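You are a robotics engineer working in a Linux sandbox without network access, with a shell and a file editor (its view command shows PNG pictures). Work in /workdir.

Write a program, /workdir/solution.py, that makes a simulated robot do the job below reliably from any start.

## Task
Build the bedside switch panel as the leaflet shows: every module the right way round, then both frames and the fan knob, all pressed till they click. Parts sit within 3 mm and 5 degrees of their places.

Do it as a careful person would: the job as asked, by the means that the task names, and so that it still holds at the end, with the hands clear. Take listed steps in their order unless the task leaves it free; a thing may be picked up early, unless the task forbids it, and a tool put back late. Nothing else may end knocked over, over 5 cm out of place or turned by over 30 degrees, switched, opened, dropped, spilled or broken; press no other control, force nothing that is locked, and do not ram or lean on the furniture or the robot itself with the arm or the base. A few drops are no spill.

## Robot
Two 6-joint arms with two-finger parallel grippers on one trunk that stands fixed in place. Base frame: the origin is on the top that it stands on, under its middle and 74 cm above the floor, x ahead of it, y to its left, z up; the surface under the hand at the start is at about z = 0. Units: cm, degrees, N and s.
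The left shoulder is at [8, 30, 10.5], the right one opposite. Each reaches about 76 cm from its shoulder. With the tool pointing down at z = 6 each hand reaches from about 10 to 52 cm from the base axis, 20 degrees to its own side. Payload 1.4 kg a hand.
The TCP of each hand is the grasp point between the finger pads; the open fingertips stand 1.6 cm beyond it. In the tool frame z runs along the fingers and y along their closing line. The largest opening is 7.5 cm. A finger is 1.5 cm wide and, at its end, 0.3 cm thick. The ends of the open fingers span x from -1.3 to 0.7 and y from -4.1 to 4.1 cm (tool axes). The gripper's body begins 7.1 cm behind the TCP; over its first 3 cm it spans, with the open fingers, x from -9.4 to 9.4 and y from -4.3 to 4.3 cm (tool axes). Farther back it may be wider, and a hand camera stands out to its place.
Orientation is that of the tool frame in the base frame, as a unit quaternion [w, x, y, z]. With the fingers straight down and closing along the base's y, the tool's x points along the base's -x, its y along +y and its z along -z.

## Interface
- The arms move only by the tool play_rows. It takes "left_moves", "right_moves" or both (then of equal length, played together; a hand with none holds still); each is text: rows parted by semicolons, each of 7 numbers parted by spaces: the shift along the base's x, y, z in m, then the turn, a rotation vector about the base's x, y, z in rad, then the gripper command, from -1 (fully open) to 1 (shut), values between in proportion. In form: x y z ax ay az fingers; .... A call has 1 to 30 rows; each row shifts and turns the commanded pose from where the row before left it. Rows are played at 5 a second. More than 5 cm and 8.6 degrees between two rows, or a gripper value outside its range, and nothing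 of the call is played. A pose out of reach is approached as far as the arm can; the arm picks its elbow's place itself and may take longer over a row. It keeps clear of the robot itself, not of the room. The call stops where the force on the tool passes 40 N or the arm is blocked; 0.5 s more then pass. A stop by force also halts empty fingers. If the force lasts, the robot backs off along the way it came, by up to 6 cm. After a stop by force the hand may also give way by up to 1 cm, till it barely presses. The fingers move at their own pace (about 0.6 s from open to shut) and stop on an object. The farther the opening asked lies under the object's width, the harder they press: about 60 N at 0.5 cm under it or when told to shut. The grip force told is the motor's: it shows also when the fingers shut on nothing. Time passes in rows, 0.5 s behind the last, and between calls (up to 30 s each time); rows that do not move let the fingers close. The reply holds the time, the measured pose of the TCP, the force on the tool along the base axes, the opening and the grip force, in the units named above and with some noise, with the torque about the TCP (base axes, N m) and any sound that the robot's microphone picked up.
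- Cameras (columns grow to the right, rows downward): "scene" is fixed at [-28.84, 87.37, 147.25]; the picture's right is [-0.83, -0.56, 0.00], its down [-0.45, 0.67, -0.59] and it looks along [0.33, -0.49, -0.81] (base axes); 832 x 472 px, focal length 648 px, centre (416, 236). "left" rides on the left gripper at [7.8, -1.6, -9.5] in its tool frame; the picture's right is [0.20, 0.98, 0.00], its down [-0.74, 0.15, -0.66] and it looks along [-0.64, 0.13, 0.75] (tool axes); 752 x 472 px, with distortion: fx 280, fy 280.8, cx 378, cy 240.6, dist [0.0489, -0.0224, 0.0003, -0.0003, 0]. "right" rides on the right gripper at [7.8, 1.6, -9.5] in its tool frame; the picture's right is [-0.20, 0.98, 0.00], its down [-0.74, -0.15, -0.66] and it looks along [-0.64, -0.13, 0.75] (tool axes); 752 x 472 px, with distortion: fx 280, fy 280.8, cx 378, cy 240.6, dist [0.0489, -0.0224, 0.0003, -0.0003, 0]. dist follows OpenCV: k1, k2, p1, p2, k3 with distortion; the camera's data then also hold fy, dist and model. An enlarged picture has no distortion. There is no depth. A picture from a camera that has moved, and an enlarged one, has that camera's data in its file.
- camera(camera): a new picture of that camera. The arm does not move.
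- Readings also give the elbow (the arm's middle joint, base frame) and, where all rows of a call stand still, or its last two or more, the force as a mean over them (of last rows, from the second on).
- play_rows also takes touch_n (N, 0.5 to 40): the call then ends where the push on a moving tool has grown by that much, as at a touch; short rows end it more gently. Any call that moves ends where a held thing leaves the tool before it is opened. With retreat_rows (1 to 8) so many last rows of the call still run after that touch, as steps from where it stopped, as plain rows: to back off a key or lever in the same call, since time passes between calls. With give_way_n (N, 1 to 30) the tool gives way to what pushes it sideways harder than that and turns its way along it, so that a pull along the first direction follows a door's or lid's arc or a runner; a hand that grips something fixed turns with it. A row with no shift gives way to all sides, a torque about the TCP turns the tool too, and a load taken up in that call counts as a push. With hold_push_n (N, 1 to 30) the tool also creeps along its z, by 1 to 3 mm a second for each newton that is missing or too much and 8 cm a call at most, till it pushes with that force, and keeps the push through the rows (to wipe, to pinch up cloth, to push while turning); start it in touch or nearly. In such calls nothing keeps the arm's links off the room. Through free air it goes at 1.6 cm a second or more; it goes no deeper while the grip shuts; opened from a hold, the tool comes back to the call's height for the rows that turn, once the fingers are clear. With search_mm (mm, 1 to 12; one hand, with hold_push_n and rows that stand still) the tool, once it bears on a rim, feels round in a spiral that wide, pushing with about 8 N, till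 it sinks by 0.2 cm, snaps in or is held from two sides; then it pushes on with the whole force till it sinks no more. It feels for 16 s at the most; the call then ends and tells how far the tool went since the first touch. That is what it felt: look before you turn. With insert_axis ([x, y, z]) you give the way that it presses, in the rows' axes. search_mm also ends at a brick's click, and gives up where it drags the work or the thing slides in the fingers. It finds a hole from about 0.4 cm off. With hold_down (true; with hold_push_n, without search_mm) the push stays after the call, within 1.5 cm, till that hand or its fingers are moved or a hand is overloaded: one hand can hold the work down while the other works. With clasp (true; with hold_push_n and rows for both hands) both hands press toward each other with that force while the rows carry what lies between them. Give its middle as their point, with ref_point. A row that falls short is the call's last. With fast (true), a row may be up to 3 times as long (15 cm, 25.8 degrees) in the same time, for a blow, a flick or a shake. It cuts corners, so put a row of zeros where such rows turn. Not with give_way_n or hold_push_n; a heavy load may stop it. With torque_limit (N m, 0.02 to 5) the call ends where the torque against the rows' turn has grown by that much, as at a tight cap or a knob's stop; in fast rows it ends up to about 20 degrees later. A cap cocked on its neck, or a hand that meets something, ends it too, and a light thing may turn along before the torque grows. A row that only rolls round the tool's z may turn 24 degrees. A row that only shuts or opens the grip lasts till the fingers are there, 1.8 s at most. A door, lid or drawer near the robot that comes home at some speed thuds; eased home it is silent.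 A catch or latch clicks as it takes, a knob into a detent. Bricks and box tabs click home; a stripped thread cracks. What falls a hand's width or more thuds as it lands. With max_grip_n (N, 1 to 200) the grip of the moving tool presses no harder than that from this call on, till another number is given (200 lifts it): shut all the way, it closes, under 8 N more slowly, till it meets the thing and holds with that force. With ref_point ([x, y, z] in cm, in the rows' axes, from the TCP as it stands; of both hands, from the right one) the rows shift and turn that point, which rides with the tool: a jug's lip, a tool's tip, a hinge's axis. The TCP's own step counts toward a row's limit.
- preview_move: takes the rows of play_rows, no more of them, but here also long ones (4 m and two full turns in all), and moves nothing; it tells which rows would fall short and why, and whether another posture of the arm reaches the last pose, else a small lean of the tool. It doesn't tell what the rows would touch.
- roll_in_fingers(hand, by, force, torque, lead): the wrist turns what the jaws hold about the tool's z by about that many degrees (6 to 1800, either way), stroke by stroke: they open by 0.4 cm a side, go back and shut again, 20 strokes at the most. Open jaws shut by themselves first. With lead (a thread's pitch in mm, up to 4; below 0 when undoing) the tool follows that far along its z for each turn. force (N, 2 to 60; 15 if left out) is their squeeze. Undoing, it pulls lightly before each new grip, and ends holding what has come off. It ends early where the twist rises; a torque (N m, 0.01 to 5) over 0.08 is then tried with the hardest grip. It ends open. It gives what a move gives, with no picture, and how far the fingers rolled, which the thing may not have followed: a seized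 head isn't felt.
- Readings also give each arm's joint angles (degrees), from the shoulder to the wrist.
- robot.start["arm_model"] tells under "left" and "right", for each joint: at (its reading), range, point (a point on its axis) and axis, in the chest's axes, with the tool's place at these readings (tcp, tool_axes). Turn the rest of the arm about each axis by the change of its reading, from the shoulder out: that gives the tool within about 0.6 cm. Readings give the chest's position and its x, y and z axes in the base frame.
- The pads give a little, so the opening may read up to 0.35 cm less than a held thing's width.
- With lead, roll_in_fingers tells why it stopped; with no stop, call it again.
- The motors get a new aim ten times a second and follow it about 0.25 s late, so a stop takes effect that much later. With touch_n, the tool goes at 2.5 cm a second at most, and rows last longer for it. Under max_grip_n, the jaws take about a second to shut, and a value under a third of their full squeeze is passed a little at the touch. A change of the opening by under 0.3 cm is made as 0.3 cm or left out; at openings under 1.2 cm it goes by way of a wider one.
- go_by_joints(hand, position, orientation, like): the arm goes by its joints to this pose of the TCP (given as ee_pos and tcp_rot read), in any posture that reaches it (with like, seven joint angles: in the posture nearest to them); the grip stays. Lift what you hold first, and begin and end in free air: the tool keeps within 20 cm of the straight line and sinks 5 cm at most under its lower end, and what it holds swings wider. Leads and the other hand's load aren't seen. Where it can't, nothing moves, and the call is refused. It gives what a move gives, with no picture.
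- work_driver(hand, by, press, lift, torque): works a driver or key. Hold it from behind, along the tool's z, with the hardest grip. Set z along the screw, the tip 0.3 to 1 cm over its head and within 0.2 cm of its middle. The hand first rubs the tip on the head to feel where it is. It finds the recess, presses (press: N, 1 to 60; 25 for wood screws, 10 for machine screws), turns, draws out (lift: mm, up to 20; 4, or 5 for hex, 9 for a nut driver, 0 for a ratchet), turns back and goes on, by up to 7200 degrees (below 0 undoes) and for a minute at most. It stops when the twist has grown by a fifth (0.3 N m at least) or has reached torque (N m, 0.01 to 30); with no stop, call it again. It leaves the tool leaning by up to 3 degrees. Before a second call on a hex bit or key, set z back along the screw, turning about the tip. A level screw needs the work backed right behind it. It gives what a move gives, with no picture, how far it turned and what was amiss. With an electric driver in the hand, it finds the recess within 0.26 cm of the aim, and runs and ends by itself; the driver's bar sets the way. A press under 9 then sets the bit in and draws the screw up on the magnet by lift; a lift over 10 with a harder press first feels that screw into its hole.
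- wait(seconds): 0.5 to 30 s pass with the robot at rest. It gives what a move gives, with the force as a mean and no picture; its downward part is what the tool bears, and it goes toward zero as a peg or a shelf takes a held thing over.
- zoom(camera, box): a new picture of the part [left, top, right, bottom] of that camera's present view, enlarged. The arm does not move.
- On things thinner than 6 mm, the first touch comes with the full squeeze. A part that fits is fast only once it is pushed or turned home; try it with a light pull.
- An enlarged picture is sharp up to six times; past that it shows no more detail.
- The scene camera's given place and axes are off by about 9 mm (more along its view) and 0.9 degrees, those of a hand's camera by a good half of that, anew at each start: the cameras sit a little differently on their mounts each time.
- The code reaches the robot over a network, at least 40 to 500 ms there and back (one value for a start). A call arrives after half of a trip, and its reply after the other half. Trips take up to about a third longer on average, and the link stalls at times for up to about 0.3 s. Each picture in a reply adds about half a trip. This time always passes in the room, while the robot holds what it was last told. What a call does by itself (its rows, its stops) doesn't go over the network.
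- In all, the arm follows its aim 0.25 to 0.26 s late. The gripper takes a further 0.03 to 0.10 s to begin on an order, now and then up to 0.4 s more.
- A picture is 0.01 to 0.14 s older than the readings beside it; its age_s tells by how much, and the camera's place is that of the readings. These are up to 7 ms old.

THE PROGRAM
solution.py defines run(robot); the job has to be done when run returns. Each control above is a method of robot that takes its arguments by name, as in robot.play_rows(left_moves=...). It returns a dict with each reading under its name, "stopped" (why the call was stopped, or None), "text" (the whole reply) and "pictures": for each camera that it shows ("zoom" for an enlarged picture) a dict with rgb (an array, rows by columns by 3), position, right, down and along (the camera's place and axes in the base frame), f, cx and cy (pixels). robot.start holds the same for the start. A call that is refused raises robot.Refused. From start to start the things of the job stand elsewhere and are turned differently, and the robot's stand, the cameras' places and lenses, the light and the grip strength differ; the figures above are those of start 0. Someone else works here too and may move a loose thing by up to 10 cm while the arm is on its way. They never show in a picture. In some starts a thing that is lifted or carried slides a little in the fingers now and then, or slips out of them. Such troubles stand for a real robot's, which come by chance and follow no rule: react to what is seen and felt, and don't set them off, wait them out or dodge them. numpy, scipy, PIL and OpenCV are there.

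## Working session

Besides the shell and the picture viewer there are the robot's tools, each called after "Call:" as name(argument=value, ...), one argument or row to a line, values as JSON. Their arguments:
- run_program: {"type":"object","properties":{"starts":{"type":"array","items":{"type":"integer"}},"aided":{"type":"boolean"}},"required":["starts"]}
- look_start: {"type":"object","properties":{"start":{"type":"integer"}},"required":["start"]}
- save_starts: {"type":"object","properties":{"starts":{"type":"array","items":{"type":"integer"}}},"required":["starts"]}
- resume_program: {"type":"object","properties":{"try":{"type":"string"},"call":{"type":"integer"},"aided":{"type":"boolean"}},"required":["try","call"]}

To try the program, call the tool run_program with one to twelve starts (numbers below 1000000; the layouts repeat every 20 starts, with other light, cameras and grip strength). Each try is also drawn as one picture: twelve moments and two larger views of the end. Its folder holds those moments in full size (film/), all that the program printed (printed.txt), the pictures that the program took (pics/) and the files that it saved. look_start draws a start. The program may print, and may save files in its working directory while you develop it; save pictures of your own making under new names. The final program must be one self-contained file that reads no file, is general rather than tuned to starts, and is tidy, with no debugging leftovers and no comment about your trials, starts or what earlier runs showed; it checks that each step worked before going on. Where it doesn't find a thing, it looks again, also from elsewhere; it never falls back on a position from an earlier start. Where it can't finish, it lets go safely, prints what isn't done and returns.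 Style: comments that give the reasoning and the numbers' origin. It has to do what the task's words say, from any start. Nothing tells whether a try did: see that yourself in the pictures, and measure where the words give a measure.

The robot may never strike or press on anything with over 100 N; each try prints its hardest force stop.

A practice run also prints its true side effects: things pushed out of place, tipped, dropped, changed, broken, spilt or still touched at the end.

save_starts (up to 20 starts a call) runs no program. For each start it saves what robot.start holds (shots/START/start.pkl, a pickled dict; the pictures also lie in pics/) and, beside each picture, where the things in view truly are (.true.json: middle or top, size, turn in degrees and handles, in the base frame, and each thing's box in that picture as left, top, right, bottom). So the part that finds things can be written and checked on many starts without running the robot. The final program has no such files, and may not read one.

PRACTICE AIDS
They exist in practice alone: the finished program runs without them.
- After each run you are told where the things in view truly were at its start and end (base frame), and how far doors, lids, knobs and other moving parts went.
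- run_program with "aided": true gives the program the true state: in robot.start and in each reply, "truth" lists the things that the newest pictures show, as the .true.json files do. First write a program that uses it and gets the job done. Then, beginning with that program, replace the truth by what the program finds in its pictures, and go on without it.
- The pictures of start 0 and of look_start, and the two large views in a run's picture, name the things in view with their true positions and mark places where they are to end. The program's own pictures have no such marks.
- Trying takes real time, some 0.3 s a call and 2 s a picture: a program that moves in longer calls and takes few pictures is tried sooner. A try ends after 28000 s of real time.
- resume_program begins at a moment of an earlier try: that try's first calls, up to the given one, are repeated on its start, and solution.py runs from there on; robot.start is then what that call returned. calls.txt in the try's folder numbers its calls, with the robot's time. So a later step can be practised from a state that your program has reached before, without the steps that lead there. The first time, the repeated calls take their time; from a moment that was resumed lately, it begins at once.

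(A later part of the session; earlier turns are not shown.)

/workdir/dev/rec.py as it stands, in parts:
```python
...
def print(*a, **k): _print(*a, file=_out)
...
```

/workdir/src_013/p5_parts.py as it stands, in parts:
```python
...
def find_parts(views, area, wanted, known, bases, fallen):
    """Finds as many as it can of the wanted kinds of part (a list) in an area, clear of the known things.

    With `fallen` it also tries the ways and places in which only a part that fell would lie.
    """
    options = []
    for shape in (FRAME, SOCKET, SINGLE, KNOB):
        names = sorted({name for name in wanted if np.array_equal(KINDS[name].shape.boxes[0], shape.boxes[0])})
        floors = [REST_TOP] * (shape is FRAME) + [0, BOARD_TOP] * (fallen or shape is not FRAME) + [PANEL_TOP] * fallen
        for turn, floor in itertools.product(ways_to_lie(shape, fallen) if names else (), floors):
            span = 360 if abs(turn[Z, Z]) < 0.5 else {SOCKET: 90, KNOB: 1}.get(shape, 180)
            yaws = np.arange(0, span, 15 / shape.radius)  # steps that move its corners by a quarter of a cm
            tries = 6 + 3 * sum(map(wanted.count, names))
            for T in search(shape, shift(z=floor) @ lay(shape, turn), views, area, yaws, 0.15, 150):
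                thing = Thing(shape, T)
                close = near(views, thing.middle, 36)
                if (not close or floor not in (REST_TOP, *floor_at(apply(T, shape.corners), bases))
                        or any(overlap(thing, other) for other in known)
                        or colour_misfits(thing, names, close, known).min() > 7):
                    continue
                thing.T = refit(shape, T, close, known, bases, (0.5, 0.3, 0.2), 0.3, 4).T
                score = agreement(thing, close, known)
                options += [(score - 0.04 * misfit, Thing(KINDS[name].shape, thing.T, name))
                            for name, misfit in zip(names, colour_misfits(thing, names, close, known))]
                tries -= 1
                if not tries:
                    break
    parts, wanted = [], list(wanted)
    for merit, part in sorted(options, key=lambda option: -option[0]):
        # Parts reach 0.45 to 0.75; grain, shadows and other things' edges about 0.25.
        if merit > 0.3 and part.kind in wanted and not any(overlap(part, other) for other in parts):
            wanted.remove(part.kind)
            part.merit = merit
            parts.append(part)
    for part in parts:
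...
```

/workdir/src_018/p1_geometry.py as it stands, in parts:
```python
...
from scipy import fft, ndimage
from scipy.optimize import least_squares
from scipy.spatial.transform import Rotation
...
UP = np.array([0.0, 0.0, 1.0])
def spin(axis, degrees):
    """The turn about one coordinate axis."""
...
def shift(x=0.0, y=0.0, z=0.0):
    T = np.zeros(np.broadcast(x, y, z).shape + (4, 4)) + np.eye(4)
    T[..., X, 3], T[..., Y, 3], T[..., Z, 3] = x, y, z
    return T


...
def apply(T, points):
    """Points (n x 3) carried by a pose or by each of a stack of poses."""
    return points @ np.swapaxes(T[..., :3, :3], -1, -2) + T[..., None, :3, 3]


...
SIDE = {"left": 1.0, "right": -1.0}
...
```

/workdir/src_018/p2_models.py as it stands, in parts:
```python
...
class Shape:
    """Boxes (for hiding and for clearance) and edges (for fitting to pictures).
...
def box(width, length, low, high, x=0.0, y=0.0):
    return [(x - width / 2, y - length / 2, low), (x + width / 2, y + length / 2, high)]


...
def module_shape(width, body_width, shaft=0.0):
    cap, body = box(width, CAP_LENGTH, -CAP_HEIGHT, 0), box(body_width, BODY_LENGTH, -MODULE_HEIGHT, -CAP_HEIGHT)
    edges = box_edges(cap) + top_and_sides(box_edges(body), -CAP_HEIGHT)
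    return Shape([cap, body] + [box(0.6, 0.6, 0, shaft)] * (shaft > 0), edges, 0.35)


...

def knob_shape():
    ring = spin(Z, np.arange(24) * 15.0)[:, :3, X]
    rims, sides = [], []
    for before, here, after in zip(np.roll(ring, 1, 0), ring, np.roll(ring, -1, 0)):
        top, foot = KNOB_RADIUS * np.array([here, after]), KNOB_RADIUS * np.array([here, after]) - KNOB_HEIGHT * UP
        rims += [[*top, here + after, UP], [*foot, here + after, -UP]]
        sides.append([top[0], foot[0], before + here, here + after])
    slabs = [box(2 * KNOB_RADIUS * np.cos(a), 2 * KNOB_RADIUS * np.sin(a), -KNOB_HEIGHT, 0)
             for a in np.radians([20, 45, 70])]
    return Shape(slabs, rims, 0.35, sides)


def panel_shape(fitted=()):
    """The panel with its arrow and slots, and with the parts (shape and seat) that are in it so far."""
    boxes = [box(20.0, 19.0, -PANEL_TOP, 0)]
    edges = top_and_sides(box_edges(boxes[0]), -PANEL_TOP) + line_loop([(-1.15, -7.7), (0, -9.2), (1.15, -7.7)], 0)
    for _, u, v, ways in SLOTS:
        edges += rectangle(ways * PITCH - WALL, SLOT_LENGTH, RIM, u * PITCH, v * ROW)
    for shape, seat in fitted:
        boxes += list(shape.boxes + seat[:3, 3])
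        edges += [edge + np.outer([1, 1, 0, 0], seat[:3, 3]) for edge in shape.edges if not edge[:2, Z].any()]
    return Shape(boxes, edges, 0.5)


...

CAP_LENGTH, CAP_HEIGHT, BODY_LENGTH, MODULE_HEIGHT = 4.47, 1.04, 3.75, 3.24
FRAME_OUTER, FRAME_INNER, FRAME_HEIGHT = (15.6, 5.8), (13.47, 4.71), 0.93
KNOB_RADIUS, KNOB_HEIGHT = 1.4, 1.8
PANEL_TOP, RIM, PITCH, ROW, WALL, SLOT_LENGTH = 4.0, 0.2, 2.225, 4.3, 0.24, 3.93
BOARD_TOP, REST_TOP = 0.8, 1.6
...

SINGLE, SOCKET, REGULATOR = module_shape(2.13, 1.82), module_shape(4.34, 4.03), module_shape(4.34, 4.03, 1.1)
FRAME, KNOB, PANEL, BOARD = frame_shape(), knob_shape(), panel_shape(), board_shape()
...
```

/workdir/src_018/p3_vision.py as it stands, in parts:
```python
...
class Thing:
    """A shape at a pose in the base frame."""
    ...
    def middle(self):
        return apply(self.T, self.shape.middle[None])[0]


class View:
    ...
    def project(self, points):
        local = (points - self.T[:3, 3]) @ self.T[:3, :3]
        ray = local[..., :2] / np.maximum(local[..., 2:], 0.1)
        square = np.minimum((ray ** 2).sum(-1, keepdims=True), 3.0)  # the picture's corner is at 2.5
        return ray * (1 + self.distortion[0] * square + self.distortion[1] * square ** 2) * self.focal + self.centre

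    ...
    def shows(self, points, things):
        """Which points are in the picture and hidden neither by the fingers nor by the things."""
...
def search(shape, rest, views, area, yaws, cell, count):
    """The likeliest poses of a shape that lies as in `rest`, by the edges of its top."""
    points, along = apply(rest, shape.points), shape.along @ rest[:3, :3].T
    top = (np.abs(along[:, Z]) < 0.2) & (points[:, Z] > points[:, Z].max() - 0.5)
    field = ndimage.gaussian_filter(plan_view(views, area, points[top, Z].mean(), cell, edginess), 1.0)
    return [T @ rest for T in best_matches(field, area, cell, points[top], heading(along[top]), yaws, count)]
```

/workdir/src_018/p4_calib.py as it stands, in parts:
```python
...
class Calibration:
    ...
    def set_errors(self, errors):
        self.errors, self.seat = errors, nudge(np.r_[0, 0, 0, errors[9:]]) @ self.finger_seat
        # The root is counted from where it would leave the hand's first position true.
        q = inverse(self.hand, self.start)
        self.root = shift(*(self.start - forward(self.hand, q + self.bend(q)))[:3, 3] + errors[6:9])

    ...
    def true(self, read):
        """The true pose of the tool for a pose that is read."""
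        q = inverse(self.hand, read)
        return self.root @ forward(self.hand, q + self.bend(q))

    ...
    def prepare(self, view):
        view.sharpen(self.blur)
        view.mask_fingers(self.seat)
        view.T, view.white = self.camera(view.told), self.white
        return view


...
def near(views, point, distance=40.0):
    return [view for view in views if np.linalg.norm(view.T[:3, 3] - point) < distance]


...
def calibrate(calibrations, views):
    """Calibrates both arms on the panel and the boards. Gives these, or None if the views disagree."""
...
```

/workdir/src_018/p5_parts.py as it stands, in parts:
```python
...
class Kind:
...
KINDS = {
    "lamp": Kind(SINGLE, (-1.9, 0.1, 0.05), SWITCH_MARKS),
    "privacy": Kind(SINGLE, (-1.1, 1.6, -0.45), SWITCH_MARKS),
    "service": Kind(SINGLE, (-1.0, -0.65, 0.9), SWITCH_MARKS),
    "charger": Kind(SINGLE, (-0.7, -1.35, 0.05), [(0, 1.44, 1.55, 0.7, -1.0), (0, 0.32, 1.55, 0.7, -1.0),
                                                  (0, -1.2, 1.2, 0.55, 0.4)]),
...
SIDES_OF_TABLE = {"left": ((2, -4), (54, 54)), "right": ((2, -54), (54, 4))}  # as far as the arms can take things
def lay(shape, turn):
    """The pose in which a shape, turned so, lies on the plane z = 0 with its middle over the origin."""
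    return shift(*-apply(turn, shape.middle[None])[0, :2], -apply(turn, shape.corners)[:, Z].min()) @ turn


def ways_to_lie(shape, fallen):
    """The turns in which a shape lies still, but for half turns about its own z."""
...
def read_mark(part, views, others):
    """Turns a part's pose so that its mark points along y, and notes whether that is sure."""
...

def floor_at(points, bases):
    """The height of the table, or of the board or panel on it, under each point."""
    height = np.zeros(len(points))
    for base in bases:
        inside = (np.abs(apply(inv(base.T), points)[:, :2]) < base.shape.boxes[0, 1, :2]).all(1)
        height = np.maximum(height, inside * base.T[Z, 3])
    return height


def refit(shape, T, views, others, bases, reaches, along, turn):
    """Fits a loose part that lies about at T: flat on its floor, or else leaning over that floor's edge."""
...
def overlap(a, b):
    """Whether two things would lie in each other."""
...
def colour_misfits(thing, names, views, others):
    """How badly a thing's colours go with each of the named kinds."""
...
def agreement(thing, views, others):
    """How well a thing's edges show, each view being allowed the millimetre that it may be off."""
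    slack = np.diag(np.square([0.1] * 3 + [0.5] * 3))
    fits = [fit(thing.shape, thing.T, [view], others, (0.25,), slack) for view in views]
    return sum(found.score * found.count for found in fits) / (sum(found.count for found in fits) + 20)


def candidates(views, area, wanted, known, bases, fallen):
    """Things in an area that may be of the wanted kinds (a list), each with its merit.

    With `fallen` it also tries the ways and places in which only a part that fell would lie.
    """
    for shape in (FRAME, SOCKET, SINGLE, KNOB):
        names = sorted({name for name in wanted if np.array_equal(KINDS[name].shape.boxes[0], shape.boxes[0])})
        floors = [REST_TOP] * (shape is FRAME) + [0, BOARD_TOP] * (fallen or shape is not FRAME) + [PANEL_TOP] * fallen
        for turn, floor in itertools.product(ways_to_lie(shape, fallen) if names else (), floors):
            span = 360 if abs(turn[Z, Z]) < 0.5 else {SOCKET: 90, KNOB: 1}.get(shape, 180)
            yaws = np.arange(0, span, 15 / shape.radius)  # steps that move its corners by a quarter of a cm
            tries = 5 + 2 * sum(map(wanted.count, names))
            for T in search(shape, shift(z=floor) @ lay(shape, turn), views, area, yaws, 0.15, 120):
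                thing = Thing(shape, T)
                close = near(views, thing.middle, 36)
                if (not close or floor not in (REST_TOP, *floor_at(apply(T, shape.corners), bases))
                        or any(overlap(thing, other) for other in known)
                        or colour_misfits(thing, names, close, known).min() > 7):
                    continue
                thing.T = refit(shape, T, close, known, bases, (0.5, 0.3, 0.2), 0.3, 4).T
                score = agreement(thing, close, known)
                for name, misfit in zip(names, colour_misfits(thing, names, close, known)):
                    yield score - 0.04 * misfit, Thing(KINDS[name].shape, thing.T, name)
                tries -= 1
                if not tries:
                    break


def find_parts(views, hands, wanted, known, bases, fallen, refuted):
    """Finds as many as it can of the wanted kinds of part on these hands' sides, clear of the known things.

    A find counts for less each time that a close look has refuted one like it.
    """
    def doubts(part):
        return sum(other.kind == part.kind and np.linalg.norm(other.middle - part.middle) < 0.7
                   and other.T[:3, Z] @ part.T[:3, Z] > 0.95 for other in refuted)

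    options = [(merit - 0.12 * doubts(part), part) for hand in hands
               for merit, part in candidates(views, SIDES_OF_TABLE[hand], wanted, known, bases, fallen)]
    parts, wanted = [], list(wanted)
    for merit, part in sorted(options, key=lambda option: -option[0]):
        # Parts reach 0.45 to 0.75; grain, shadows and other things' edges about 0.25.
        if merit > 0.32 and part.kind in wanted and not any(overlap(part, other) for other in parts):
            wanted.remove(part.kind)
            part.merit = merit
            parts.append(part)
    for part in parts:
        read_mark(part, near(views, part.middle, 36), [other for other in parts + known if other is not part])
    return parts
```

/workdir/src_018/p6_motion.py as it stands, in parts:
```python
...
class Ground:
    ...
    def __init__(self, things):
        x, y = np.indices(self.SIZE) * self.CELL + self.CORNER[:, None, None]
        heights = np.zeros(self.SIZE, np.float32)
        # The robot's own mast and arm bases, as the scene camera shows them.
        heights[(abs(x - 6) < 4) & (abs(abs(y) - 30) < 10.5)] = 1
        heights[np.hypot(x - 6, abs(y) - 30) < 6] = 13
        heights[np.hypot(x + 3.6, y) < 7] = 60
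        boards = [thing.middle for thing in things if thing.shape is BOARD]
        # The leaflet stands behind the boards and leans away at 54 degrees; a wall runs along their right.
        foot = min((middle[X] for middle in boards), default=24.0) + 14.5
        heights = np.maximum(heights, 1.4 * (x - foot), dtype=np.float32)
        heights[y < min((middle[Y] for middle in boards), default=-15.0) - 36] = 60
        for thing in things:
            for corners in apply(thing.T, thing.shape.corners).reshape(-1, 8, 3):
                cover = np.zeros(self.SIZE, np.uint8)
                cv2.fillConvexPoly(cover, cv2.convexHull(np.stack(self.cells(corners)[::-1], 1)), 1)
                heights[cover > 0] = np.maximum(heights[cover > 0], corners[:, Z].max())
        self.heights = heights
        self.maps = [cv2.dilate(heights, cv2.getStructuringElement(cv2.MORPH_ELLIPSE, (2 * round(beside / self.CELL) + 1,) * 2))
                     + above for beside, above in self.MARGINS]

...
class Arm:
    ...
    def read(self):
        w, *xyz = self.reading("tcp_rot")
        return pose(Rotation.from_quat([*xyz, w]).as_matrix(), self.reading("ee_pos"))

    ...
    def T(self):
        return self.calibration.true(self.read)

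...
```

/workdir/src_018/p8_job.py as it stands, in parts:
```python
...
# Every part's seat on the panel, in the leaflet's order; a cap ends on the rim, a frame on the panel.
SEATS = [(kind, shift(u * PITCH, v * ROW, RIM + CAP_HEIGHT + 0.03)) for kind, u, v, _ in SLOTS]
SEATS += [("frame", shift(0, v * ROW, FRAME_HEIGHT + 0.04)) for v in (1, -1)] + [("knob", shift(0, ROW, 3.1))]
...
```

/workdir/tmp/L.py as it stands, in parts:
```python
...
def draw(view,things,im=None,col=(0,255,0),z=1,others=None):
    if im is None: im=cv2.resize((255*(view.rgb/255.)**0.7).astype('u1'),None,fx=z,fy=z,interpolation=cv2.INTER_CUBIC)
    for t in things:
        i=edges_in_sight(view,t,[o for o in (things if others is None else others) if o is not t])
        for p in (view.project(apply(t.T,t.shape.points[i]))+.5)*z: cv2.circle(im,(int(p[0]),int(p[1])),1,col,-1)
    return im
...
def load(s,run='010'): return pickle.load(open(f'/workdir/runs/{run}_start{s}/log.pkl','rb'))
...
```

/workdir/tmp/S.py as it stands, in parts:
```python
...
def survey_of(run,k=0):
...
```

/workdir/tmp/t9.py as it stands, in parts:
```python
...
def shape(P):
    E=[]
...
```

View /workdir/tmp/a.png

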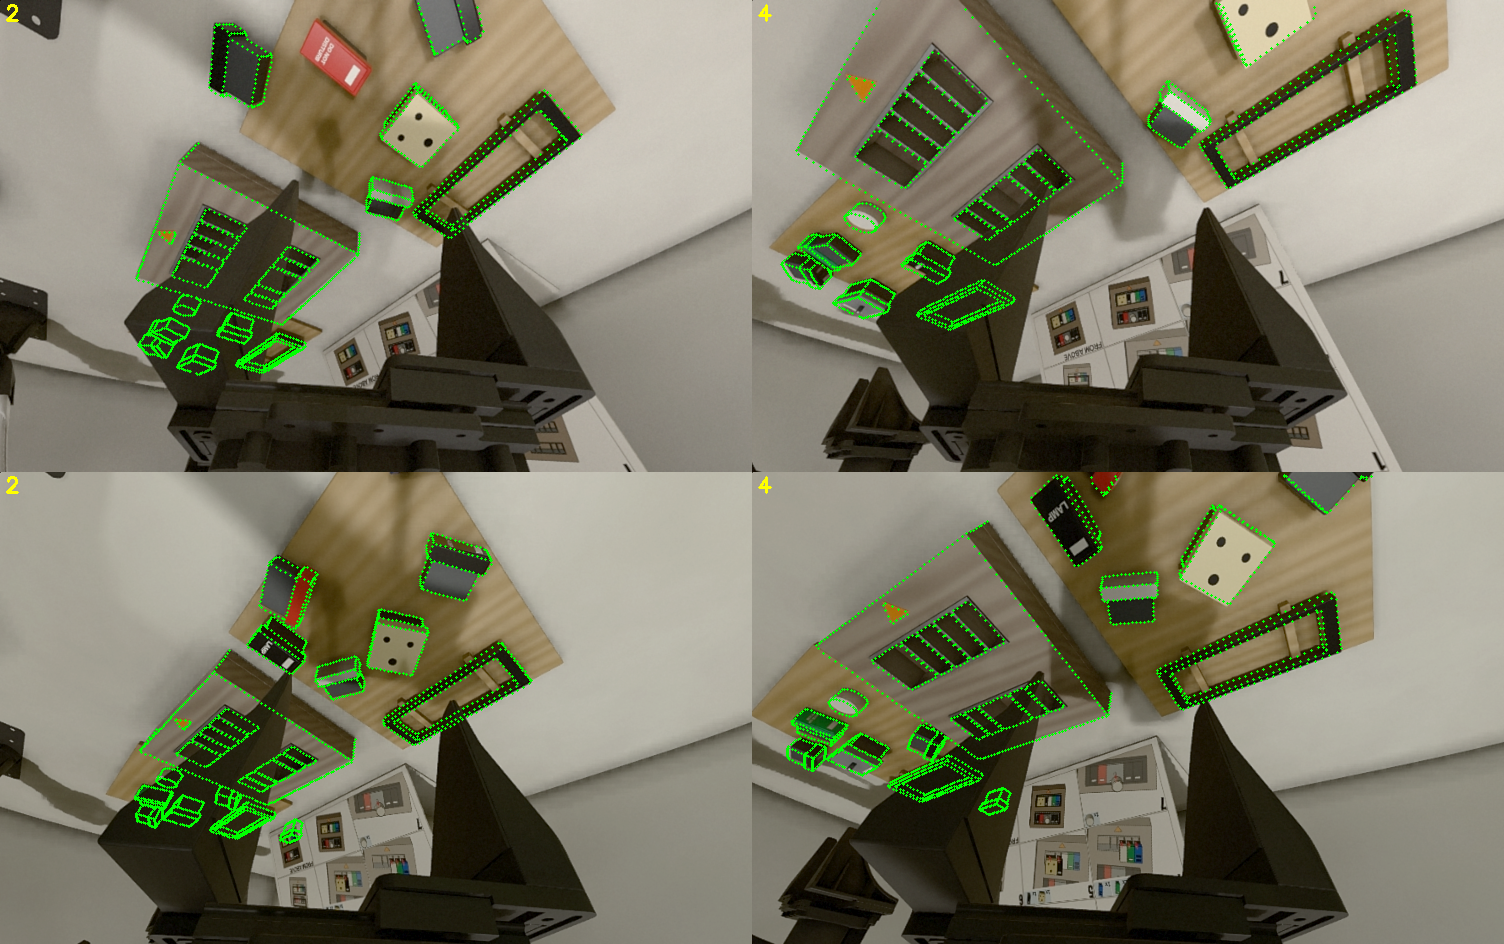

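```bash
cd /workdir && export OMP_NUM_THREADS=1 && python3 - <<'EOF'
import re
p='src/p2_models.py';s=open(p).read()
a=s.index('def knob_shape():');b=s.index('def panel_shape')
s=s[:a]+'''def knob_shape():
    """A cylinder with a chamfer round its top."""
    ring = spin(Z, np.arange(24) * 15.0)[:, :3, X]
    rims, sides = [], []
    for before, here, after in zip(np.roll(ring, 1, 0), ring, np.roll(ring, -1, 0)):
        ends, out = np.array([here, after]), (here + after) / 2
        top = (KNOB_RADIUS - KNOB_CHAMFER) * ends
        shoulder, foot = (KNOB_RADIUS * ends - depth * UP for depth in (KNOB_CHAMFER, KNOB_HEIGHT))
        rims += [[*top, out + UP, UP], [*shoulder, out, out + UP], [*foot, out, -UP]]
        sides.append([shoulder[0], foot[0], before + here, here + after])
    slabs = [box(2 * KNOB_RADIUS * np.cos(a), 2 * KNOB_RADIUS * np.sin(a), -KNOB_HEIGHT, -KNOB_CHAMFER)
             for a in np.radians([20, 45, 70])]
    return Shape(slabs + [box(1.7, 1.7, -KNOB_HEIGHT, 0)], rims, 0.35, sides)


'''+s[b:]
s=s.replace("4.47, 1.04, 3.75, 3.24","4.45, 1.06, 3.75, 3.21").replace("(13.47, 4.71), 0.93","(13.47, 4.68), 0.93")
s=s.replace("KNOB_RADIUS, KNOB_HEIGHT = 1.4, 1.8","KNOB_RADIUS, KNOB_HEIGHT, KNOB_CHAMFER = 1.4, 1.8, 0.15")
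s=s.replace("module_shape(2.13, 1.82), module_shape(4.34, 4.03), module_shape(4.34, 4.03, 1.1)","module_shape(2.12, 1.78), module_shape(4.36, 4.02), module_shape(4.36, 4.02, 1.1)")
open(p,'w').write(s)
p='src/p8_job.py';s=open(p).read()
s=s.replace("RIM + CAP_HEIGHT + 0.03","RIM + CAP_HEIGHT")
open(p,'w').write(s)
EOF
cat > tmp/sv.py <<'EOF'
# offline survey check: sv.py [runs]
exec(open('/workdir/tmp/S.py').read())
NAME={'regulator':'fan reg','knob':'fan knob','frame':'cover'}
ALL=[k for k,_ in SEATS]
def prepared(run):
    V,cal,E=survey_of(run);f=f'/workdir/tmp/cache/{run}.pkl'
    if not os.path.exists(f):
        M=calibrate(cal,V);pickle.dump(({h:(c.finger_seat,c.errors,c.white,c.blur) for h,c in cal.items()},[m.T for m in M]),open(f,'wb'));V,cal,E=survey_of(run)
    C,M=pickle.load(open(f,'rb'))
    for h,c in cal.items(): c.finger_seat,e,c.white,c.blur=C[h];c.set_errors(e)
    for v in V: cal[v.hand].prepare(v)
    truth={}
    for e in E:
        for t in e['reply'].get('truth') or []:
            if any(NAME.get(k,k) in t['name'] for k in KINDS): truth[(t['name'],round(t['centre'][0]),round(t['centre'][1]))]=t
    return V,cal,[Thing(sh,T,k) for sh,T,k in zip((PANEL,BOARD,BOARD),M,('panel','board','board'))],list(truth.values())
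def judge(parts,truth):
    out=[];used=set();low=9
    for p in parts:
        c=[(np.linalg.norm(p.middle-t['centre']),i) for i,t in enumerate(truth) if NAME.get(p.kind,p.kind) in t['name']]
        d,i=min(c,default=(9,0));tilt=np.degrees(np.arccos(min(1,p.T[2,2])))
        if d>1: out.append('PHANTOM %s %.2f %s'%(p.kind,p.merit,p.middle.round(0)));continue
        used.add(i);low=min(low,p.merit)
        if d>.45 or abs(tilt-truth[i]['tilt'])>6: out.append('off %s %.2f d%.1f t%.0f/%d'%(p.kind,p.merit,d,tilt,truth[i]['tilt']))
    out+=['MISSED %s %s t%d'%(t['name'],t['centre'],t['tilt']) for i,t in enumerate(truth) if i not in used and not any(np.linalg.norm(p.middle-t['centre'])<1 for p in parts)]
    return 'low %.2f '%low+'; '.join(out)
if __name__=='__main__':
    for run in sys.argv[1:]:
        V,cal,B,truth=prepared(run);t0=time.time()
        parts=find_parts(V,SIDE,ALL,B,B,False,[])
        print(run,len(parts),'%.0fs'%(time.time()-t0),judge(parts,truth),flush=True)
EOF
mkdir -p tmp/cache; (python3 tmp/sv.py $(cd runs; ls -d 018_*) > tmp/sv1.txt 2>&1 &  python3 tmp/sv.py $(cd runs; ls -d 016_*) > tmp/sv2.txt 2>&1; wait); cat tmp/sv1.txt tmp/sv2.txt
```

```text
018_start0 13 17s low 0.47 PHANTOM charger 0.36 [ 54. -18.   2.]; MISSED charger module [25.8, 40.1, 1.7] t75
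018_start1 13 16s low 0.47 
018_start12 13 16s low 0.43 
018_start13 13 17s low 0.48 off charger 0.62 d0.6 t0/0; off socket 0.57 d0.6 t1/0; off privacy 0.49 d0.5 t86/86; PHANTOM lamp 0.39 [43. -8.  2.]; MISSED lamp switch [24.8, 25.1, 2.5] t0
018_start15 13 17s low 0.49 PHANTOM lamp 0.50 [ 29. -39.   3.]; off service 0.50 d0.6 t86/86; PHANTOM regulator 0.32 [ 50. -26.   2.]; MISSED lamp switch [22.4, -45.7, 1.8] t86
018_start17 13 17s low 0.49 off blank 0.68 d0.6 t65/64
018_start19 13 17s low 0.40 off privacy 0.62 d0.5 t87/86; off lamp 0.57 d0.5 t86/86; off charger 0.40 d0.5 t86/86
018_start2 13 18s low 0.53 
018_start3 13 17s low 0.39 off socket 0.63 d0.5 t0/0
018_start5 13 15s low 0.48 
018_start7 13 16s low 0.39 off lamp 0.51 d0.5 t86/86
018_start9 13 16s low 0.46 off lamp 0.65 d0.6 t86/86; off charger 0.57 d0.5 t87/86
016_start1 13 14s low 0.43 
016_start12 13 14s low 0.40 
016_start13 13 18s low 0.44 off socket 0.59 d0.5 t1/0; PHANTOM lamp 0.40 [43. -8.  2.]; MISSED lamp switch [24.8, 25.1, 2.5] t0
016_start15 12 17s low 0.51 PHANTOM lamp 0.51 [ 29. -39.   3.]; off service 0.51 d0.6 t86/86; MISSED lamp switch [22.4, -45.7, 1.8] t86; MISSED fan regulator [29.3, -40.2, 3.0] t0
016_start17 13 16s low 0.50 off blank 0.58 d0.7 t65/64
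016_start2 13 15s low 0.55 
016_start3 13 17s low 0.48 off socket 0.60 d0.5 t1/0; off privacy 0.53 d0.5 t87/86
016_start4 13 19s low 0.45 
016_start5 13 17s low 0.46 
016_start6 13 18s low 0.47 
016_start7 13 16s low 0.36 
016_start9 13 18s low 0.48 off lamp 0.64 d0.6 t86/86
```

```bash
cd /workdir && export OMP_NUM_THREADS=1 && cat > tmp/sv2.py <<'EOF'
exec(open('/workdir/tmp/sv.py').read().split("\nif __name__")[0])
ims=[]
for run,kind,m in (('018_start13','lamp',(24.8,25.1)),('018_start15','lamp',(22.4,-45.7)),('018_start15','regulator',(29.3,-40.2)),('018_start0','charger',(25.8,40.1)),('018_start9','privacy',(26.4,33.4))):
    V,cal,B,truth=prepared(run);hand='left' if m[1]>0 else 'right';shape=SOCKET if kind=='regulator' else SINGLE
    t=min(truth,key=lambda t:np.hypot(*(np.array(t['centre'][:2])-m)));print(run,t)
    for turn,floor in itertools.product(ways_to_lie(shape,False),(0,BOARD_TOP)):
        span = 360 if abs(turn[Z, Z]) < 0.5 else {SOCKET: 90, KNOB: 1}.get(shape, 180)
        for k,T in enumerate(search(shape, shift(z=floor) @ lay(shape, turn), V, SIDES_OF_TABLE[hand], np.arange(0, span, 15 / shape.radius), 0.15, 120)):
            th=Thing(shape,T)
            if np.hypot(*(th.middle[:2]-m))<.9:
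                close=near(V,th.middle,36);cm=colour_misfits(th,[kind],close,B)[0]
                th.T=refit(shape,T,close,B,B,(0.5,0.3,0.2),0.3,4).T
                print('  ',round(turn[2,2]),floor,'rank',k,'floors',set(floor_at(apply(T,shape.corners),B).round(1).tolist()),'cm %.1f'%cm,'->',th.middle,'ag %.2f cm %.1f'%(agreement(th,close,B),colour_misfits(th,[kind],close,B)[0]),len(close))
    vs=sorted([v for v in V if v.shows(np.array([t['centre']]),[])[0]],key=lambda v:np.linalg.norm(v.T[:3,3]-t['centre']))[:4];row=[]
    for v in vs:
        c=v.project(np.array([t['centre']]))[0].astype(int);im=cv2.copyMakeBorder(v.rgb,70,70,70,70,0)[c[1]:c[1]+140,c[0]:c[0]+140];row.append(cv2.resize(im,(280,280),interpolation=cv2.INTER_CUBIC))
    ims.append(np.vstack(row+[np.zeros((280,280,3),'u1')]*(4-len(row))))
cv2.imwrite('tmp/a.png',np.hstack(ims)[...,::-1])
EOF
python3 tmp/sv2.py 2>&1 | cut -c1-150 | awk 'NR<70'
```

```text
018_start13 {'name': 'lamp switch', 'centre': [24.8, 25.1, 2.5], 'size': [2.2, 4.5, 3.3], 'yaw': -90.0, 'tilt': 0, 'foot_top_z': [0.8, 4.1]}
   1 0 rank 63 floors {0.8} cm 0.9 -> [24.78 25.02  1.68] ag 0.39 cm 1.0 9
   1 0.8 rank 6 floors {0.8} cm 1.1 -> [24.99 25.29  2.14] ag 0.43 cm 1.0 9
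   0 0 rank 44 floors {0.8} cm 5.1 -> [24.   25.45  1.07] ag 0.28 cm 5.1 9
   0 0 rank 75 floors {0.8} cm 4.8 -> [25.47 25.43  1.05] ag 0.30 cm 4.2 9
   0 0 rank 116 floors {0.8} cm 5.4 -> [25.24 25.28  0.96] ag 0.33 cm 5.4 9
018_start15 {'name': 'lamp switch', 'centre': [22.4, -45.7, 1.8], 'size': [2.2, 4.5, 3.3], 'yaw': -47.0, 'tilt': 86, 'foot_top_z': [0.7, 3.0]}
   1 0 rank 12 floors {0.8, 0.0} cm 2.1 -> [ 22.36 -45.18   1.51] ag 0.28 cm 2.0 4
   1 0 rank 14 floors {0.8, 0.0} cm 2.1 -> [ 23.11 -46.14   1.36] ag 0.37 cm 2.1 4
   0 0 rank 74 floors {0.8, 0.0} cm 4.8 -> [ 22.15 -46.16   2.18] ag 0.43 cm 4.8 4
   0 0.8 rank 2 floors {0.8, 0.0} cm 4.9 -> [ 22.43 -46.07   1.94] ag 0.61 cm 4.8 4
   0 0.8 rank 16 floors {0.0, 0.8} cm 4.8 -> [ 22.77 -45.89   1.7 ] ag 0.32 cm 4.4 4
018_start15 {'name': 'fan regulator', 'centre': [29.3, -40.2, 3.0], 'size': [4.4, 4.5, 4.4], 'yaw': -69.0, 'tilt': 0, 'foot_top_z': [0.8, 5.2]}
   1 0.8 rank 13 floors {0.8} cm 2.6 -> [ 29.28 -40.4    2.61] ag 0.59 cm 2.7 7
018_start0 {'name': 'charger module', 'centre': [25.8, 40.1, 1.7], 'size': [2.2, 4.5, 3.3], 'yaw': 98.0, 'tilt': 75, 'foot_top_z': [-0.3, 3.7]}
   1 0 rank 39 floors {0.0, 0.8} cm 3.3 -> [25.27 40.14  1.36] ag 0.43 cm 3.3 7
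   0 0 rank 17 floors {0.8, 0.0} cm 4.9 -> [25.94 40.51  1.61] ag 0.69 cm 5.0 7
   0 0 rank 38 floors {0.8, 0.0} cm 1.4 -> [25.19 39.75  0.97] ag 0.25 cm 1.8 7
   0 0 rank 113 floors {0.0, 0.8} cm 7.3 -> [26.23 39.83  1.65] ag 0.22 cm 10.3 7
   0 0.8 rank 35 floors {0.8, 0.0} cm 3.5 -> [25.94 40.51  1.61] ag 0.69 cm 5.1 7
   0 0.8 rank 109 floors {0.0, 0.8} cm 11.3 -> [26.17 40.15  1.64] ag 0.32 cm 11.9 7
018_start9 {'name': 'privacy switch', 'centre': [26.4, 33.4, 2.5], 'size': [2.2, 4.5, 3.3], 'yaw': -88.0, 'tilt': 0, 'foot_top_z': [0.8, 4.1]}
   1 0 rank 1 floors {0.8} cm 2.3 -> [26.22 33.81  1.81] ag 0.47 cm 2.3 8
   1 0.8 rank 8 floors {0.8} cm 1.9 -> [26.19 33.37  2.38] ag 0.54 cm 2.1 8
   0 0 rank 59 floors {0.8} cm 7.1 -> [26.22 32.69  1.01] ag 0.28 cm 7.0 8
   0 0 rank 106 floors {0.8} cm 10.0 -> [26.   33.39  0.92] ag 0.25 cm 10.0 8
   0 0.8 rank 29 floors {0.8} cm 10.0 -> [26.13 33.46  2.07] ag 0.30 cm 10.0 8
   0 0.8 rank 98 floors {0.8} cm 10.0 -> [26.22 33.51  1.93] ag 0.28 cm 9.6 8
```

View /workdir/tmp/a.png

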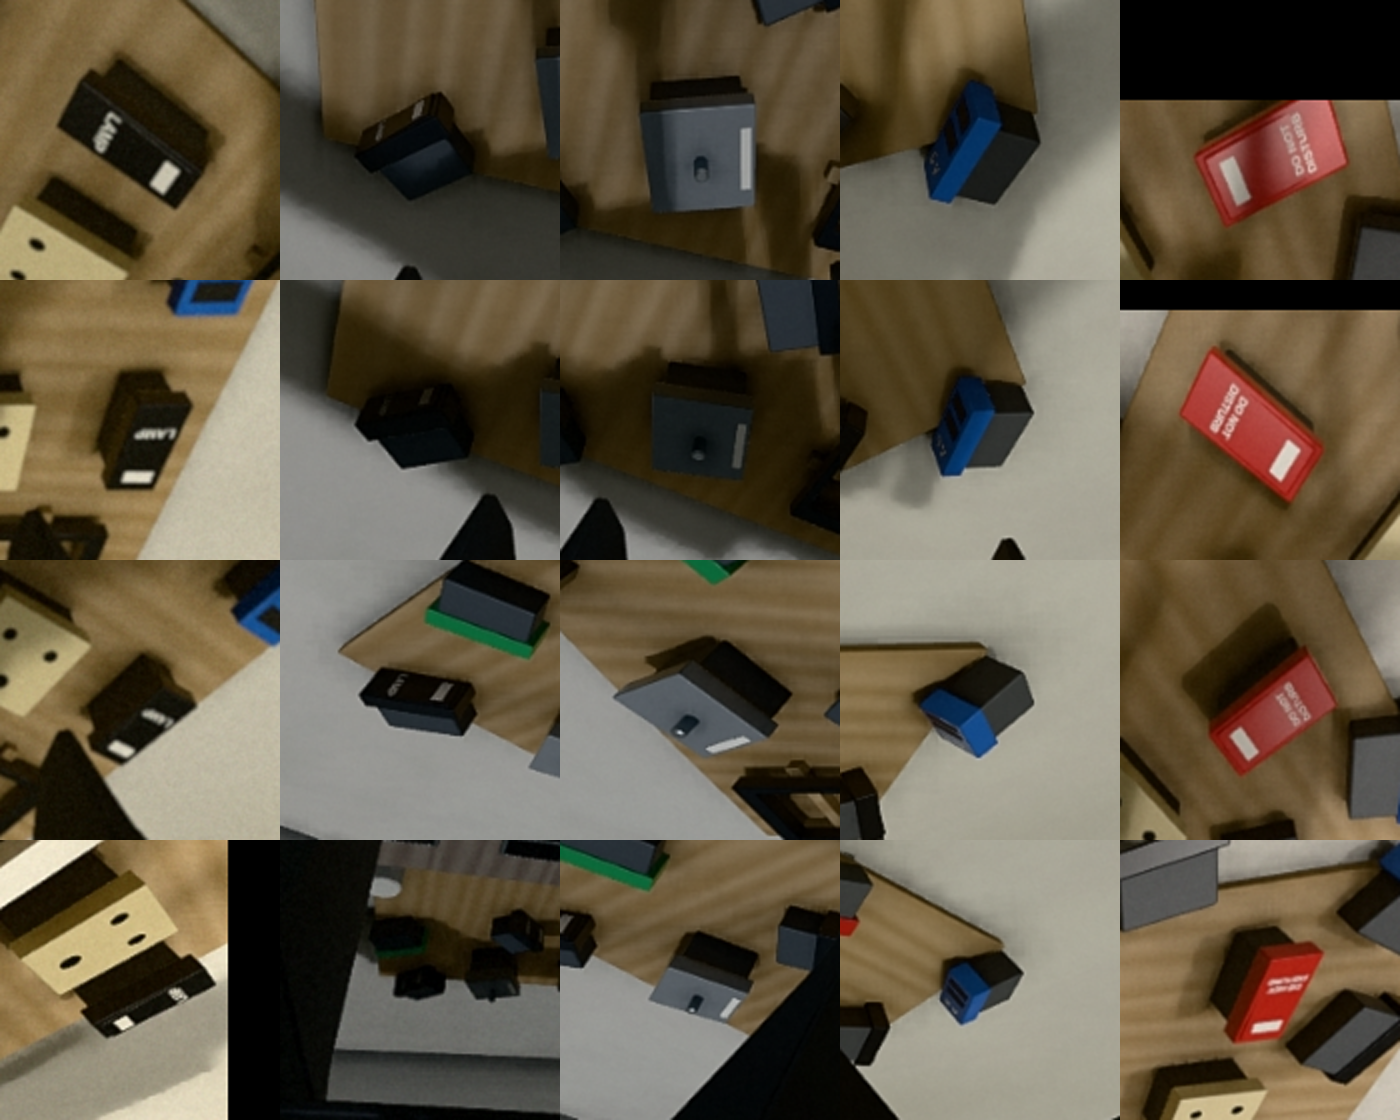

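```bash
cd /workdir && export OMP_NUM_THREADS=1 && python3 -c "import scipy; print(scipy.__version__)" && python3 - <<'EOF'
p='src/p5_parts.py';s=open(p).read()
s=s.replace('''                        or any(overlap(thing, other) for other in known)
''','''                        or any(overlap(thing, other) for other in known if other.shape is not BOARD)
''')
s=s.replace('''                if (not close or floor not in (REST_TOP, *floor_at(apply(T, shape.corners), bases))
''','''                if (not close or thing.middle[X] > leaflet_foot(bases)
                        or floor not in (REST_TOP, *floor_at(apply(T, shape.corners), bases))
''')
a=s.index('    options = [(merit - 0.12')
s=s[:a]+'''    options = []
    for hand in hands:
        for merit, part in candidates(views, SIDES_OF_TABLE[hand], wanted, known, bases, fallen):
            if merit > 0.25:
                read_mark(part, near(views, part.middle, 36), known)
                part.merit = merit + 0.08 * (part.sure and bool(KINDS[part.kind].marks)) - 0.12 * doubts(part)
                options.append(part)
    # Parts reach 0.45 to 0.75; grain, shadows and other things' edges about 0.25.
    return best_set([part for part in options if part.merit > 0.32], wanted)


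def best_set(options, wanted):
    """The choice of finds with the most merit in all, none in another and no more of a kind than wanted."""
    if not options:
        return []
    limits = [([part.kind == kind for part in options], wanted.count(kind)) for kind in set(wanted)]
    limits += [([part in pair for part in options], 1) for pair in itertools.combinations(options, 2) if overlap(*pair)]
    members, most = zip(*limits)
    chosen = milp([0.25 - part.merit for part in options], integrality=1, bounds=(0, 1),
                  constraints=(np.array(members, float), 0, np.array(most))).x
    return [part for part, share in zip(options, chosen) if share > 0.5]
'''
s=s.replace('''def floor_at(points, bases):''','''def leaflet_foot(things):
    """How far ahead the leaflet stands: just behind the boards."""
    return min((thing.middle[X] for thing in things if thing.shape is BOARD), default=24.0) + 14.5


def floor_at(points, bases):''')
open(p,'w').write(s)
p='src/p1_geometry.py';s=open(p).read()
s=s.replace("import least_squares","import least_squares, milp");open(p,'w').write(s)
p='src/p6_motion.py';s=open(p).read()
s=s.replace('''        foot = min((middle[X] for middle in boards), default=24.0) + 14.5
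        heights = np.maximum(heights, 1.4 * (x - foot), dtype=np.float32)''','''        heights = np.maximum(heights, 1.4 * (x - leaflet_foot(things)), dtype=np.float32)''')
s=s.replace("# The leaflet stands behind the boards and leans away at 54 degrees; a wall runs along their right.","# The leaflet leans away at 54 degrees; a wall runs along the boards' right.")
open(p,'w').write(s)
EOF
(python3 tmp/sv.py $(cd runs; ls -d 018_*) > tmp/sv1.txt 2>&1 &  python3 tmp/sv.py $(cd runs; ls -d 016_*) > tmp/sv2.txt 2>&1; wait); cat tmp/sv1.txt tmp/sv2.txt; python3 - <<'EOF'
import pickle,glob,numpy as np,json
for s in range(20):
    T=[t for f in glob.glob(f'/workdir/shots/{s}/pics/*scene*.true.json') for t in (lambda d:d if isinstance(d,list) else d.get('things',d))(json.load(open(f)))]
    B=[t for t in T if 'board' in t['name'] or 'tray' in t['name'] or 'mat' in t['name']];F=[t for t in T if 'cover' in t['name']];L=[t for t in T if 'leaf' in t['name']]
    print(s,[t.get('centre') for t in B],[t['centre'][0] for t in F],[(t.get('centre'),t.get('size')) for t in L]) if s<6 else 0
EOF
```

```text
1.16.1
018_start0 13 23s low 0.47 
018_start1 13 20s low 0.47 
018_start12 13 21s low 0.43 
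018_start13 13 26s low 0.47 off socket 0.65 d0.6 t1/0; off charger 0.70 d0.6 t0/0; off privacy 0.49 d0.5 t86/86
018_start15 13 27s low 0.42 off service 0.50 d0.6 t86/86
018_start17 13 22s low 0.49 off blank 0.68 d0.6 t65/64
018_start19 13 23s low 0.41 off privacy 0.72 d0.5 t88/86; off charger 0.41 d0.6 t85/86; off lamp 0.57 d0.5 t86/86
018_start2 13 23s low 0.57 
018_start3 13 26s low 0.44 off socket 0.71 d0.5 t0/0
018_start5 13 22s low 0.52 
018_start7 13 25s low 0.39 off lamp 0.59 d0.5 t86/86
018_start9 13 24s low 0.54 off charger 0.59 d0.5 t86/86; off lamp 0.65 d0.6 t86/86
016_start1 13 21s low 0.43 
016_start12 13 21s low 0.40 
016_start13 13 25s low 0.39 off socket 0.67 d0.5 t1/0
016_start15 13 26s low 0.44 off service 0.51 d0.6 t86/86
016_start17 13 22s low 0.50 off blank 0.57 d0.8 t66/64
016_start2 13 23s low 0.55 
016_start3 13 25s low 0.48 off socket 0.68 d0.5 t1/0; off privacy 0.53 d0.5 t87/86
016_start4 13 24s low 0.45 
016_start5 13 24s low 0.53 
016_start6 13 25s low 0.54 PHANTOM lamp 0.50 [ 49. -18.   2.]; MISSED lamp switch [37.8, -17.0, 1.8] t86
016_start7 13 26s low 0.39 
016_start9 13 28s low 0.56 off lamp 0.64 d0.6 t86/86
0 [[36.2, 28.6, 0.8], [34.9, -20.6, 0.8]] [44.7, 43.4] []
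1 [[35.2, -23.8, 0.8], [34.8, 23.2, 0.8]] [43.3, 43.7] []
2 [[34.9, -25.5, 0.8], [34.9, 23.5, 0.8]] [43.4, 43.4] []
3 [[34.9, -30.5, 0.8], [35.9, 18.2, 0.8]] [44.4, 43.4] []
4 [[34.8, 24.7, 0.8], [34.9, -25.5, 0.8]] [43.3, 43.4] [([60.9, 7.6, 13.3], [42.0, 19.3, 26.5])]
5 [[34.9, -25.5, 0.8], [34.9, 23.5, 0.8]] [43.4, 43.4] [([61.7, -7.1, 13.3], [42.0, 19.3, 26.5])]
```

```bash
cd /workdir && export OMP_NUM_THREADS=1 && diff -r src src_018 | head -150; ls /tmp/bash_jobs.* | tail -3; ps aux | grep python | head
```

```text
diff -r src/p1_geometry.py src_018/p1_geometry.py
7c7
< from scipy.optimize import least_squares, milp
---
> from scipy.optimize import least_squares
diff -r src/p2_models.py src_018/p2_models.py
79d78
<     """A cylinder with a chamfer round its top."""
83,88c82,85
<         ends, out = np.array([here, after]), (here + after) / 2
<         top = (KNOB_RADIUS - KNOB_CHAMFER) * ends
<         shoulder, foot = (KNOB_RADIUS * ends - depth * UP for depth in (KNOB_CHAMFER, KNOB_HEIGHT))
<         rims += [[*top, out + UP, UP], [*shoulder, out, out + UP], [*foot, out, -UP]]
<         sides.append([shoulder[0], foot[0], before + here, here + after])
<     slabs = [box(2 * KNOB_RADIUS * np.cos(a), 2 * KNOB_RADIUS * np.sin(a), -KNOB_HEIGHT, -KNOB_CHAMFER)
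---
>         top, foot = KNOB_RADIUS * np.array([here, after]), KNOB_RADIUS * np.array([here, after]) - KNOB_HEIGHT * UP
>         rims += [[*top, here + after, UP], [*foot, here + after, -UP]]
>         sides.append([top[0], foot[0], before + here, here + after])
>     slabs = [box(2 * KNOB_RADIUS * np.cos(a), 2 * KNOB_RADIUS * np.sin(a), -KNOB_HEIGHT, 0)
90c87
<     return Shape(slabs + [box(1.7, 1.7, -KNOB_HEIGHT, 0)], rims, 0.35, sides)
---
>     return Shape(slabs, rims, 0.35, sides)
111,113c108,110
< CAP_LENGTH, CAP_HEIGHT, BODY_LENGTH, MODULE_HEIGHT = 4.45, 1.06, 3.75, 3.21
< FRAME_OUTER, FRAME_INNER, FRAME_HEIGHT = (15.6, 5.8), (13.47, 4.68), 0.93
< KNOB_RADIUS, KNOB_HEIGHT, KNOB_CHAMFER = 1.4, 1.8, 0.15
---
> CAP_LENGTH, CAP_HEIGHT, BODY_LENGTH, MODULE_HEIGHT = 4.47, 1.04, 3.75, 3.24
> FRAME_OUTER, FRAME_INNER, FRAME_HEIGHT = (15.6, 5.8), (13.47, 4.71), 0.93
> KNOB_RADIUS, KNOB_HEIGHT = 1.4, 1.8
126c123
< SINGLE, SOCKET, REGULATOR = module_shape(2.12, 1.78), module_shape(4.36, 4.02), module_shape(4.36, 4.02, 1.1)
---
> SINGLE, SOCKET, REGULATOR = module_shape(2.13, 1.82), module_shape(4.34, 4.03), module_shape(4.34, 4.03, 1.1)
diff -r src/p5_parts.py src_018/p5_parts.py
111,115d110
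< def leaflet_foot(things):
<     """How far ahead the leaflet stands: just behind the boards."""
<     return min((thing.middle[X] for thing in things if thing.shape is BOARD), default=24.0) + 14.5
< 
< 
190,192c185,186
<                 if (not close or thing.middle[X] > leaflet_foot(bases)
<                         or floor not in (REST_TOP, *floor_at(apply(T, shape.corners), bases))
<                         or any(overlap(thing, other) for other in known if other.shape is not BOARD)
---
>                 if (not close or floor not in (REST_TOP, *floor_at(apply(T, shape.corners), bases))
>                         or any(overlap(thing, other) for other in known)
213,233c207,218
<     options = []
<     for hand in hands:
<         for merit, part in candidates(views, SIDES_OF_TABLE[hand], wanted, known, bases, fallen):
<             if merit > 0.25:
<                 read_mark(part, near(views, part.middle, 36), known)
<                 part.merit = merit + 0.08 * (part.sure and bool(KINDS[part.kind].marks)) - 0.12 * doubts(part)
<                 options.append(part)
<     # Parts reach 0.45 to 0.75; grain, shadows and other things' edges about 0.25.
<     return best_set([part for part in options if part.merit > 0.32], wanted)
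< 
< 
< def best_set(options, wanted):
<     """The choice of finds with the most merit in all, none in another and no more of a kind than wanted."""
<     if not options:
<         return []
<     limits = [([part.kind == kind for part in options], wanted.count(kind)) for kind in set(wanted)]
<     limits += [([part in pair for part in options], 1) for pair in itertools.combinations(options, 2) if overlap(*pair)]
<     members, most = zip(*limits)
<     chosen = milp([0.25 - part.merit for part in options], integrality=1, bounds=(0, 1),
<                   constraints=(np.array(members, float), 0, np.array(most))).x
<     return [part for part, share in zip(options, chosen) if share > 0.5]
---
>     options = [(merit - 0.12 * doubts(part), part) for hand in hands
>                for merit, part in candidates(views, SIDES_OF_TABLE[hand], wanted, known, bases, fallen)]
>     parts, wanted = [], list(wanted)
>     for merit, part in sorted(options, key=lambda option: -option[0]):
>         # Parts reach 0.45 to 0.75; grain, shadows and other things' edges about 0.25.
>         if merit > 0.32 and part.kind in wanted and not any(overlap(part, other) for other in parts):
>             wanted.remove(part.kind)
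>             part.merit = merit
>             parts.append(part)
>     for part in parts:
>         read_mark(part, near(views, part.middle, 36), [other for other in parts + known if other is not part])
>     return parts
diff -r src/p6_motion.py src_018/p6_motion.py
62,63c62,64
<         # The leaflet leans away at 54 degrees; a wall runs along the boards' right.
<         heights = np.maximum(heights, 1.4 * (x - leaflet_foot(things)), dtype=np.float32)
---
>         # The leaflet stands behind the boards and leans away at 54 degrees; a wall runs along their right.
>         foot = min((middle[X] for middle in boards), default=24.0) + 14.5
>         heights = np.maximum(heights, 1.4 * (x - foot), dtype=np.float32)
diff -r src/p8_job.py src_018/p8_job.py
12c12
< SEATS = [(kind, shift(u * PITCH, v * ROW, RIM + CAP_HEIGHT)) for kind, u, v, _ in SLOTS]
---
> SEATS = [(kind, shift(u * PITCH, v * ROW, RIM + CAP_HEIGHT + 0.03)) for kind, u, v, _ in SLOTS]
7b8b2c32a62e
agent     8163  0.0  0.0   4320  2652 ?        S    01:59   0:00 grep python
```

```bash
cd /workdir && export OMP_NUM_THREADS=1 && cat > tmp/sv3.py <<'EOF'
exec(open('/workdir/tmp/sv.py').read().split("\nif __name__")[0])
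V,cal,B,truth=prepared('016_start6')
C=sorted(candidates(V,SIDES_OF_TABLE['right'],ALL,B,B,False),key=lambda c:-c[0])
for m,p in C[:16]: print('%.2f'%m,p.kind,p.middle,'t%.0f'%np.degrees(np.arccos(min(1,p.T[2,2]))),'ag %.2f'%agreement(p,near(V,p.middle,36),B),len(near(V,p.middle,36)))
ims=[]
for pt in ((49,-18),(37.8,-17)):
    p=[p for m,p in C if np.hypot(*(p.middle[:2]-pt))<1.2 and p.kind=='lamp'][0]
    vs=sorted([v for v in V if v.shows(p.middle[None],[])[0]],key=lambda v:np.linalg.norm(v.T[:3,3]-p.middle))[:4];row=[]
    for v in vs:
        c=(v.project(p.middle[None])[0]*3).astype(int);row.append(cv2.copyMakeBorder(draw(v,[p],z=3),150,150,150,150,0)[c[1]:c[1]+300,c[0]:c[0]+300])
    ims.append(np.hstack(row+[np.zeros((300,300,3),'u1')]*(4-len(row))))
cv2.imwrite('tmp/a.png',np.vstack(ims)[...,::-1])
EOF
python3 tmp/sv3.py
```

```text
0.67 service [ 26.1  -25.71   2.45] t0 ag 0.72 9
0.58 regulator [ 32.91 -34.83   3.13] t1 ag 0.62 7
0.57 frame [ 43.51 -26.29   2.11] t1 ag 0.60 7
0.56 knob [ 22.95 -21.31   1.7 ] t1 ag 0.60 9
0.56 knob [ 22.95 -21.31   1.7 ] t1 ag 0.60 9
0.56 knob [ 22.95 -21.31   1.7 ] t0 ag 0.60 9
0.54 lamp [ 23.72 -32.73   1.91] t86 ag 0.59 8
0.50 lamp [ 49.46 -18.29   1.86] t43 ag 0.54 4
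0.50 regulator [ 32.97 -34.81   3.13] t3 ag 0.54 7
0.49 socket [ 32.9  -34.84   2.58] t1 ag 0.62 7
0.48 lamp [ 26.1  -25.71   2.45] t0 ag 0.72 9
0.47 blank [ 23.72 -32.73   1.91] t86 ag 0.59 8
0.47 lamp [ 37.85 -16.97   1.68] t86 ag 0.57 6
0.46 lamp [ 37.88 -16.96   1.66] t85 ag 0.56 6
0.45 frame [ 43.53 -25.22   2.11] t1 ag 0.48 7
0.45 frame [ 43.47 -27.36   2.11] t1 ag 0.47 7
```

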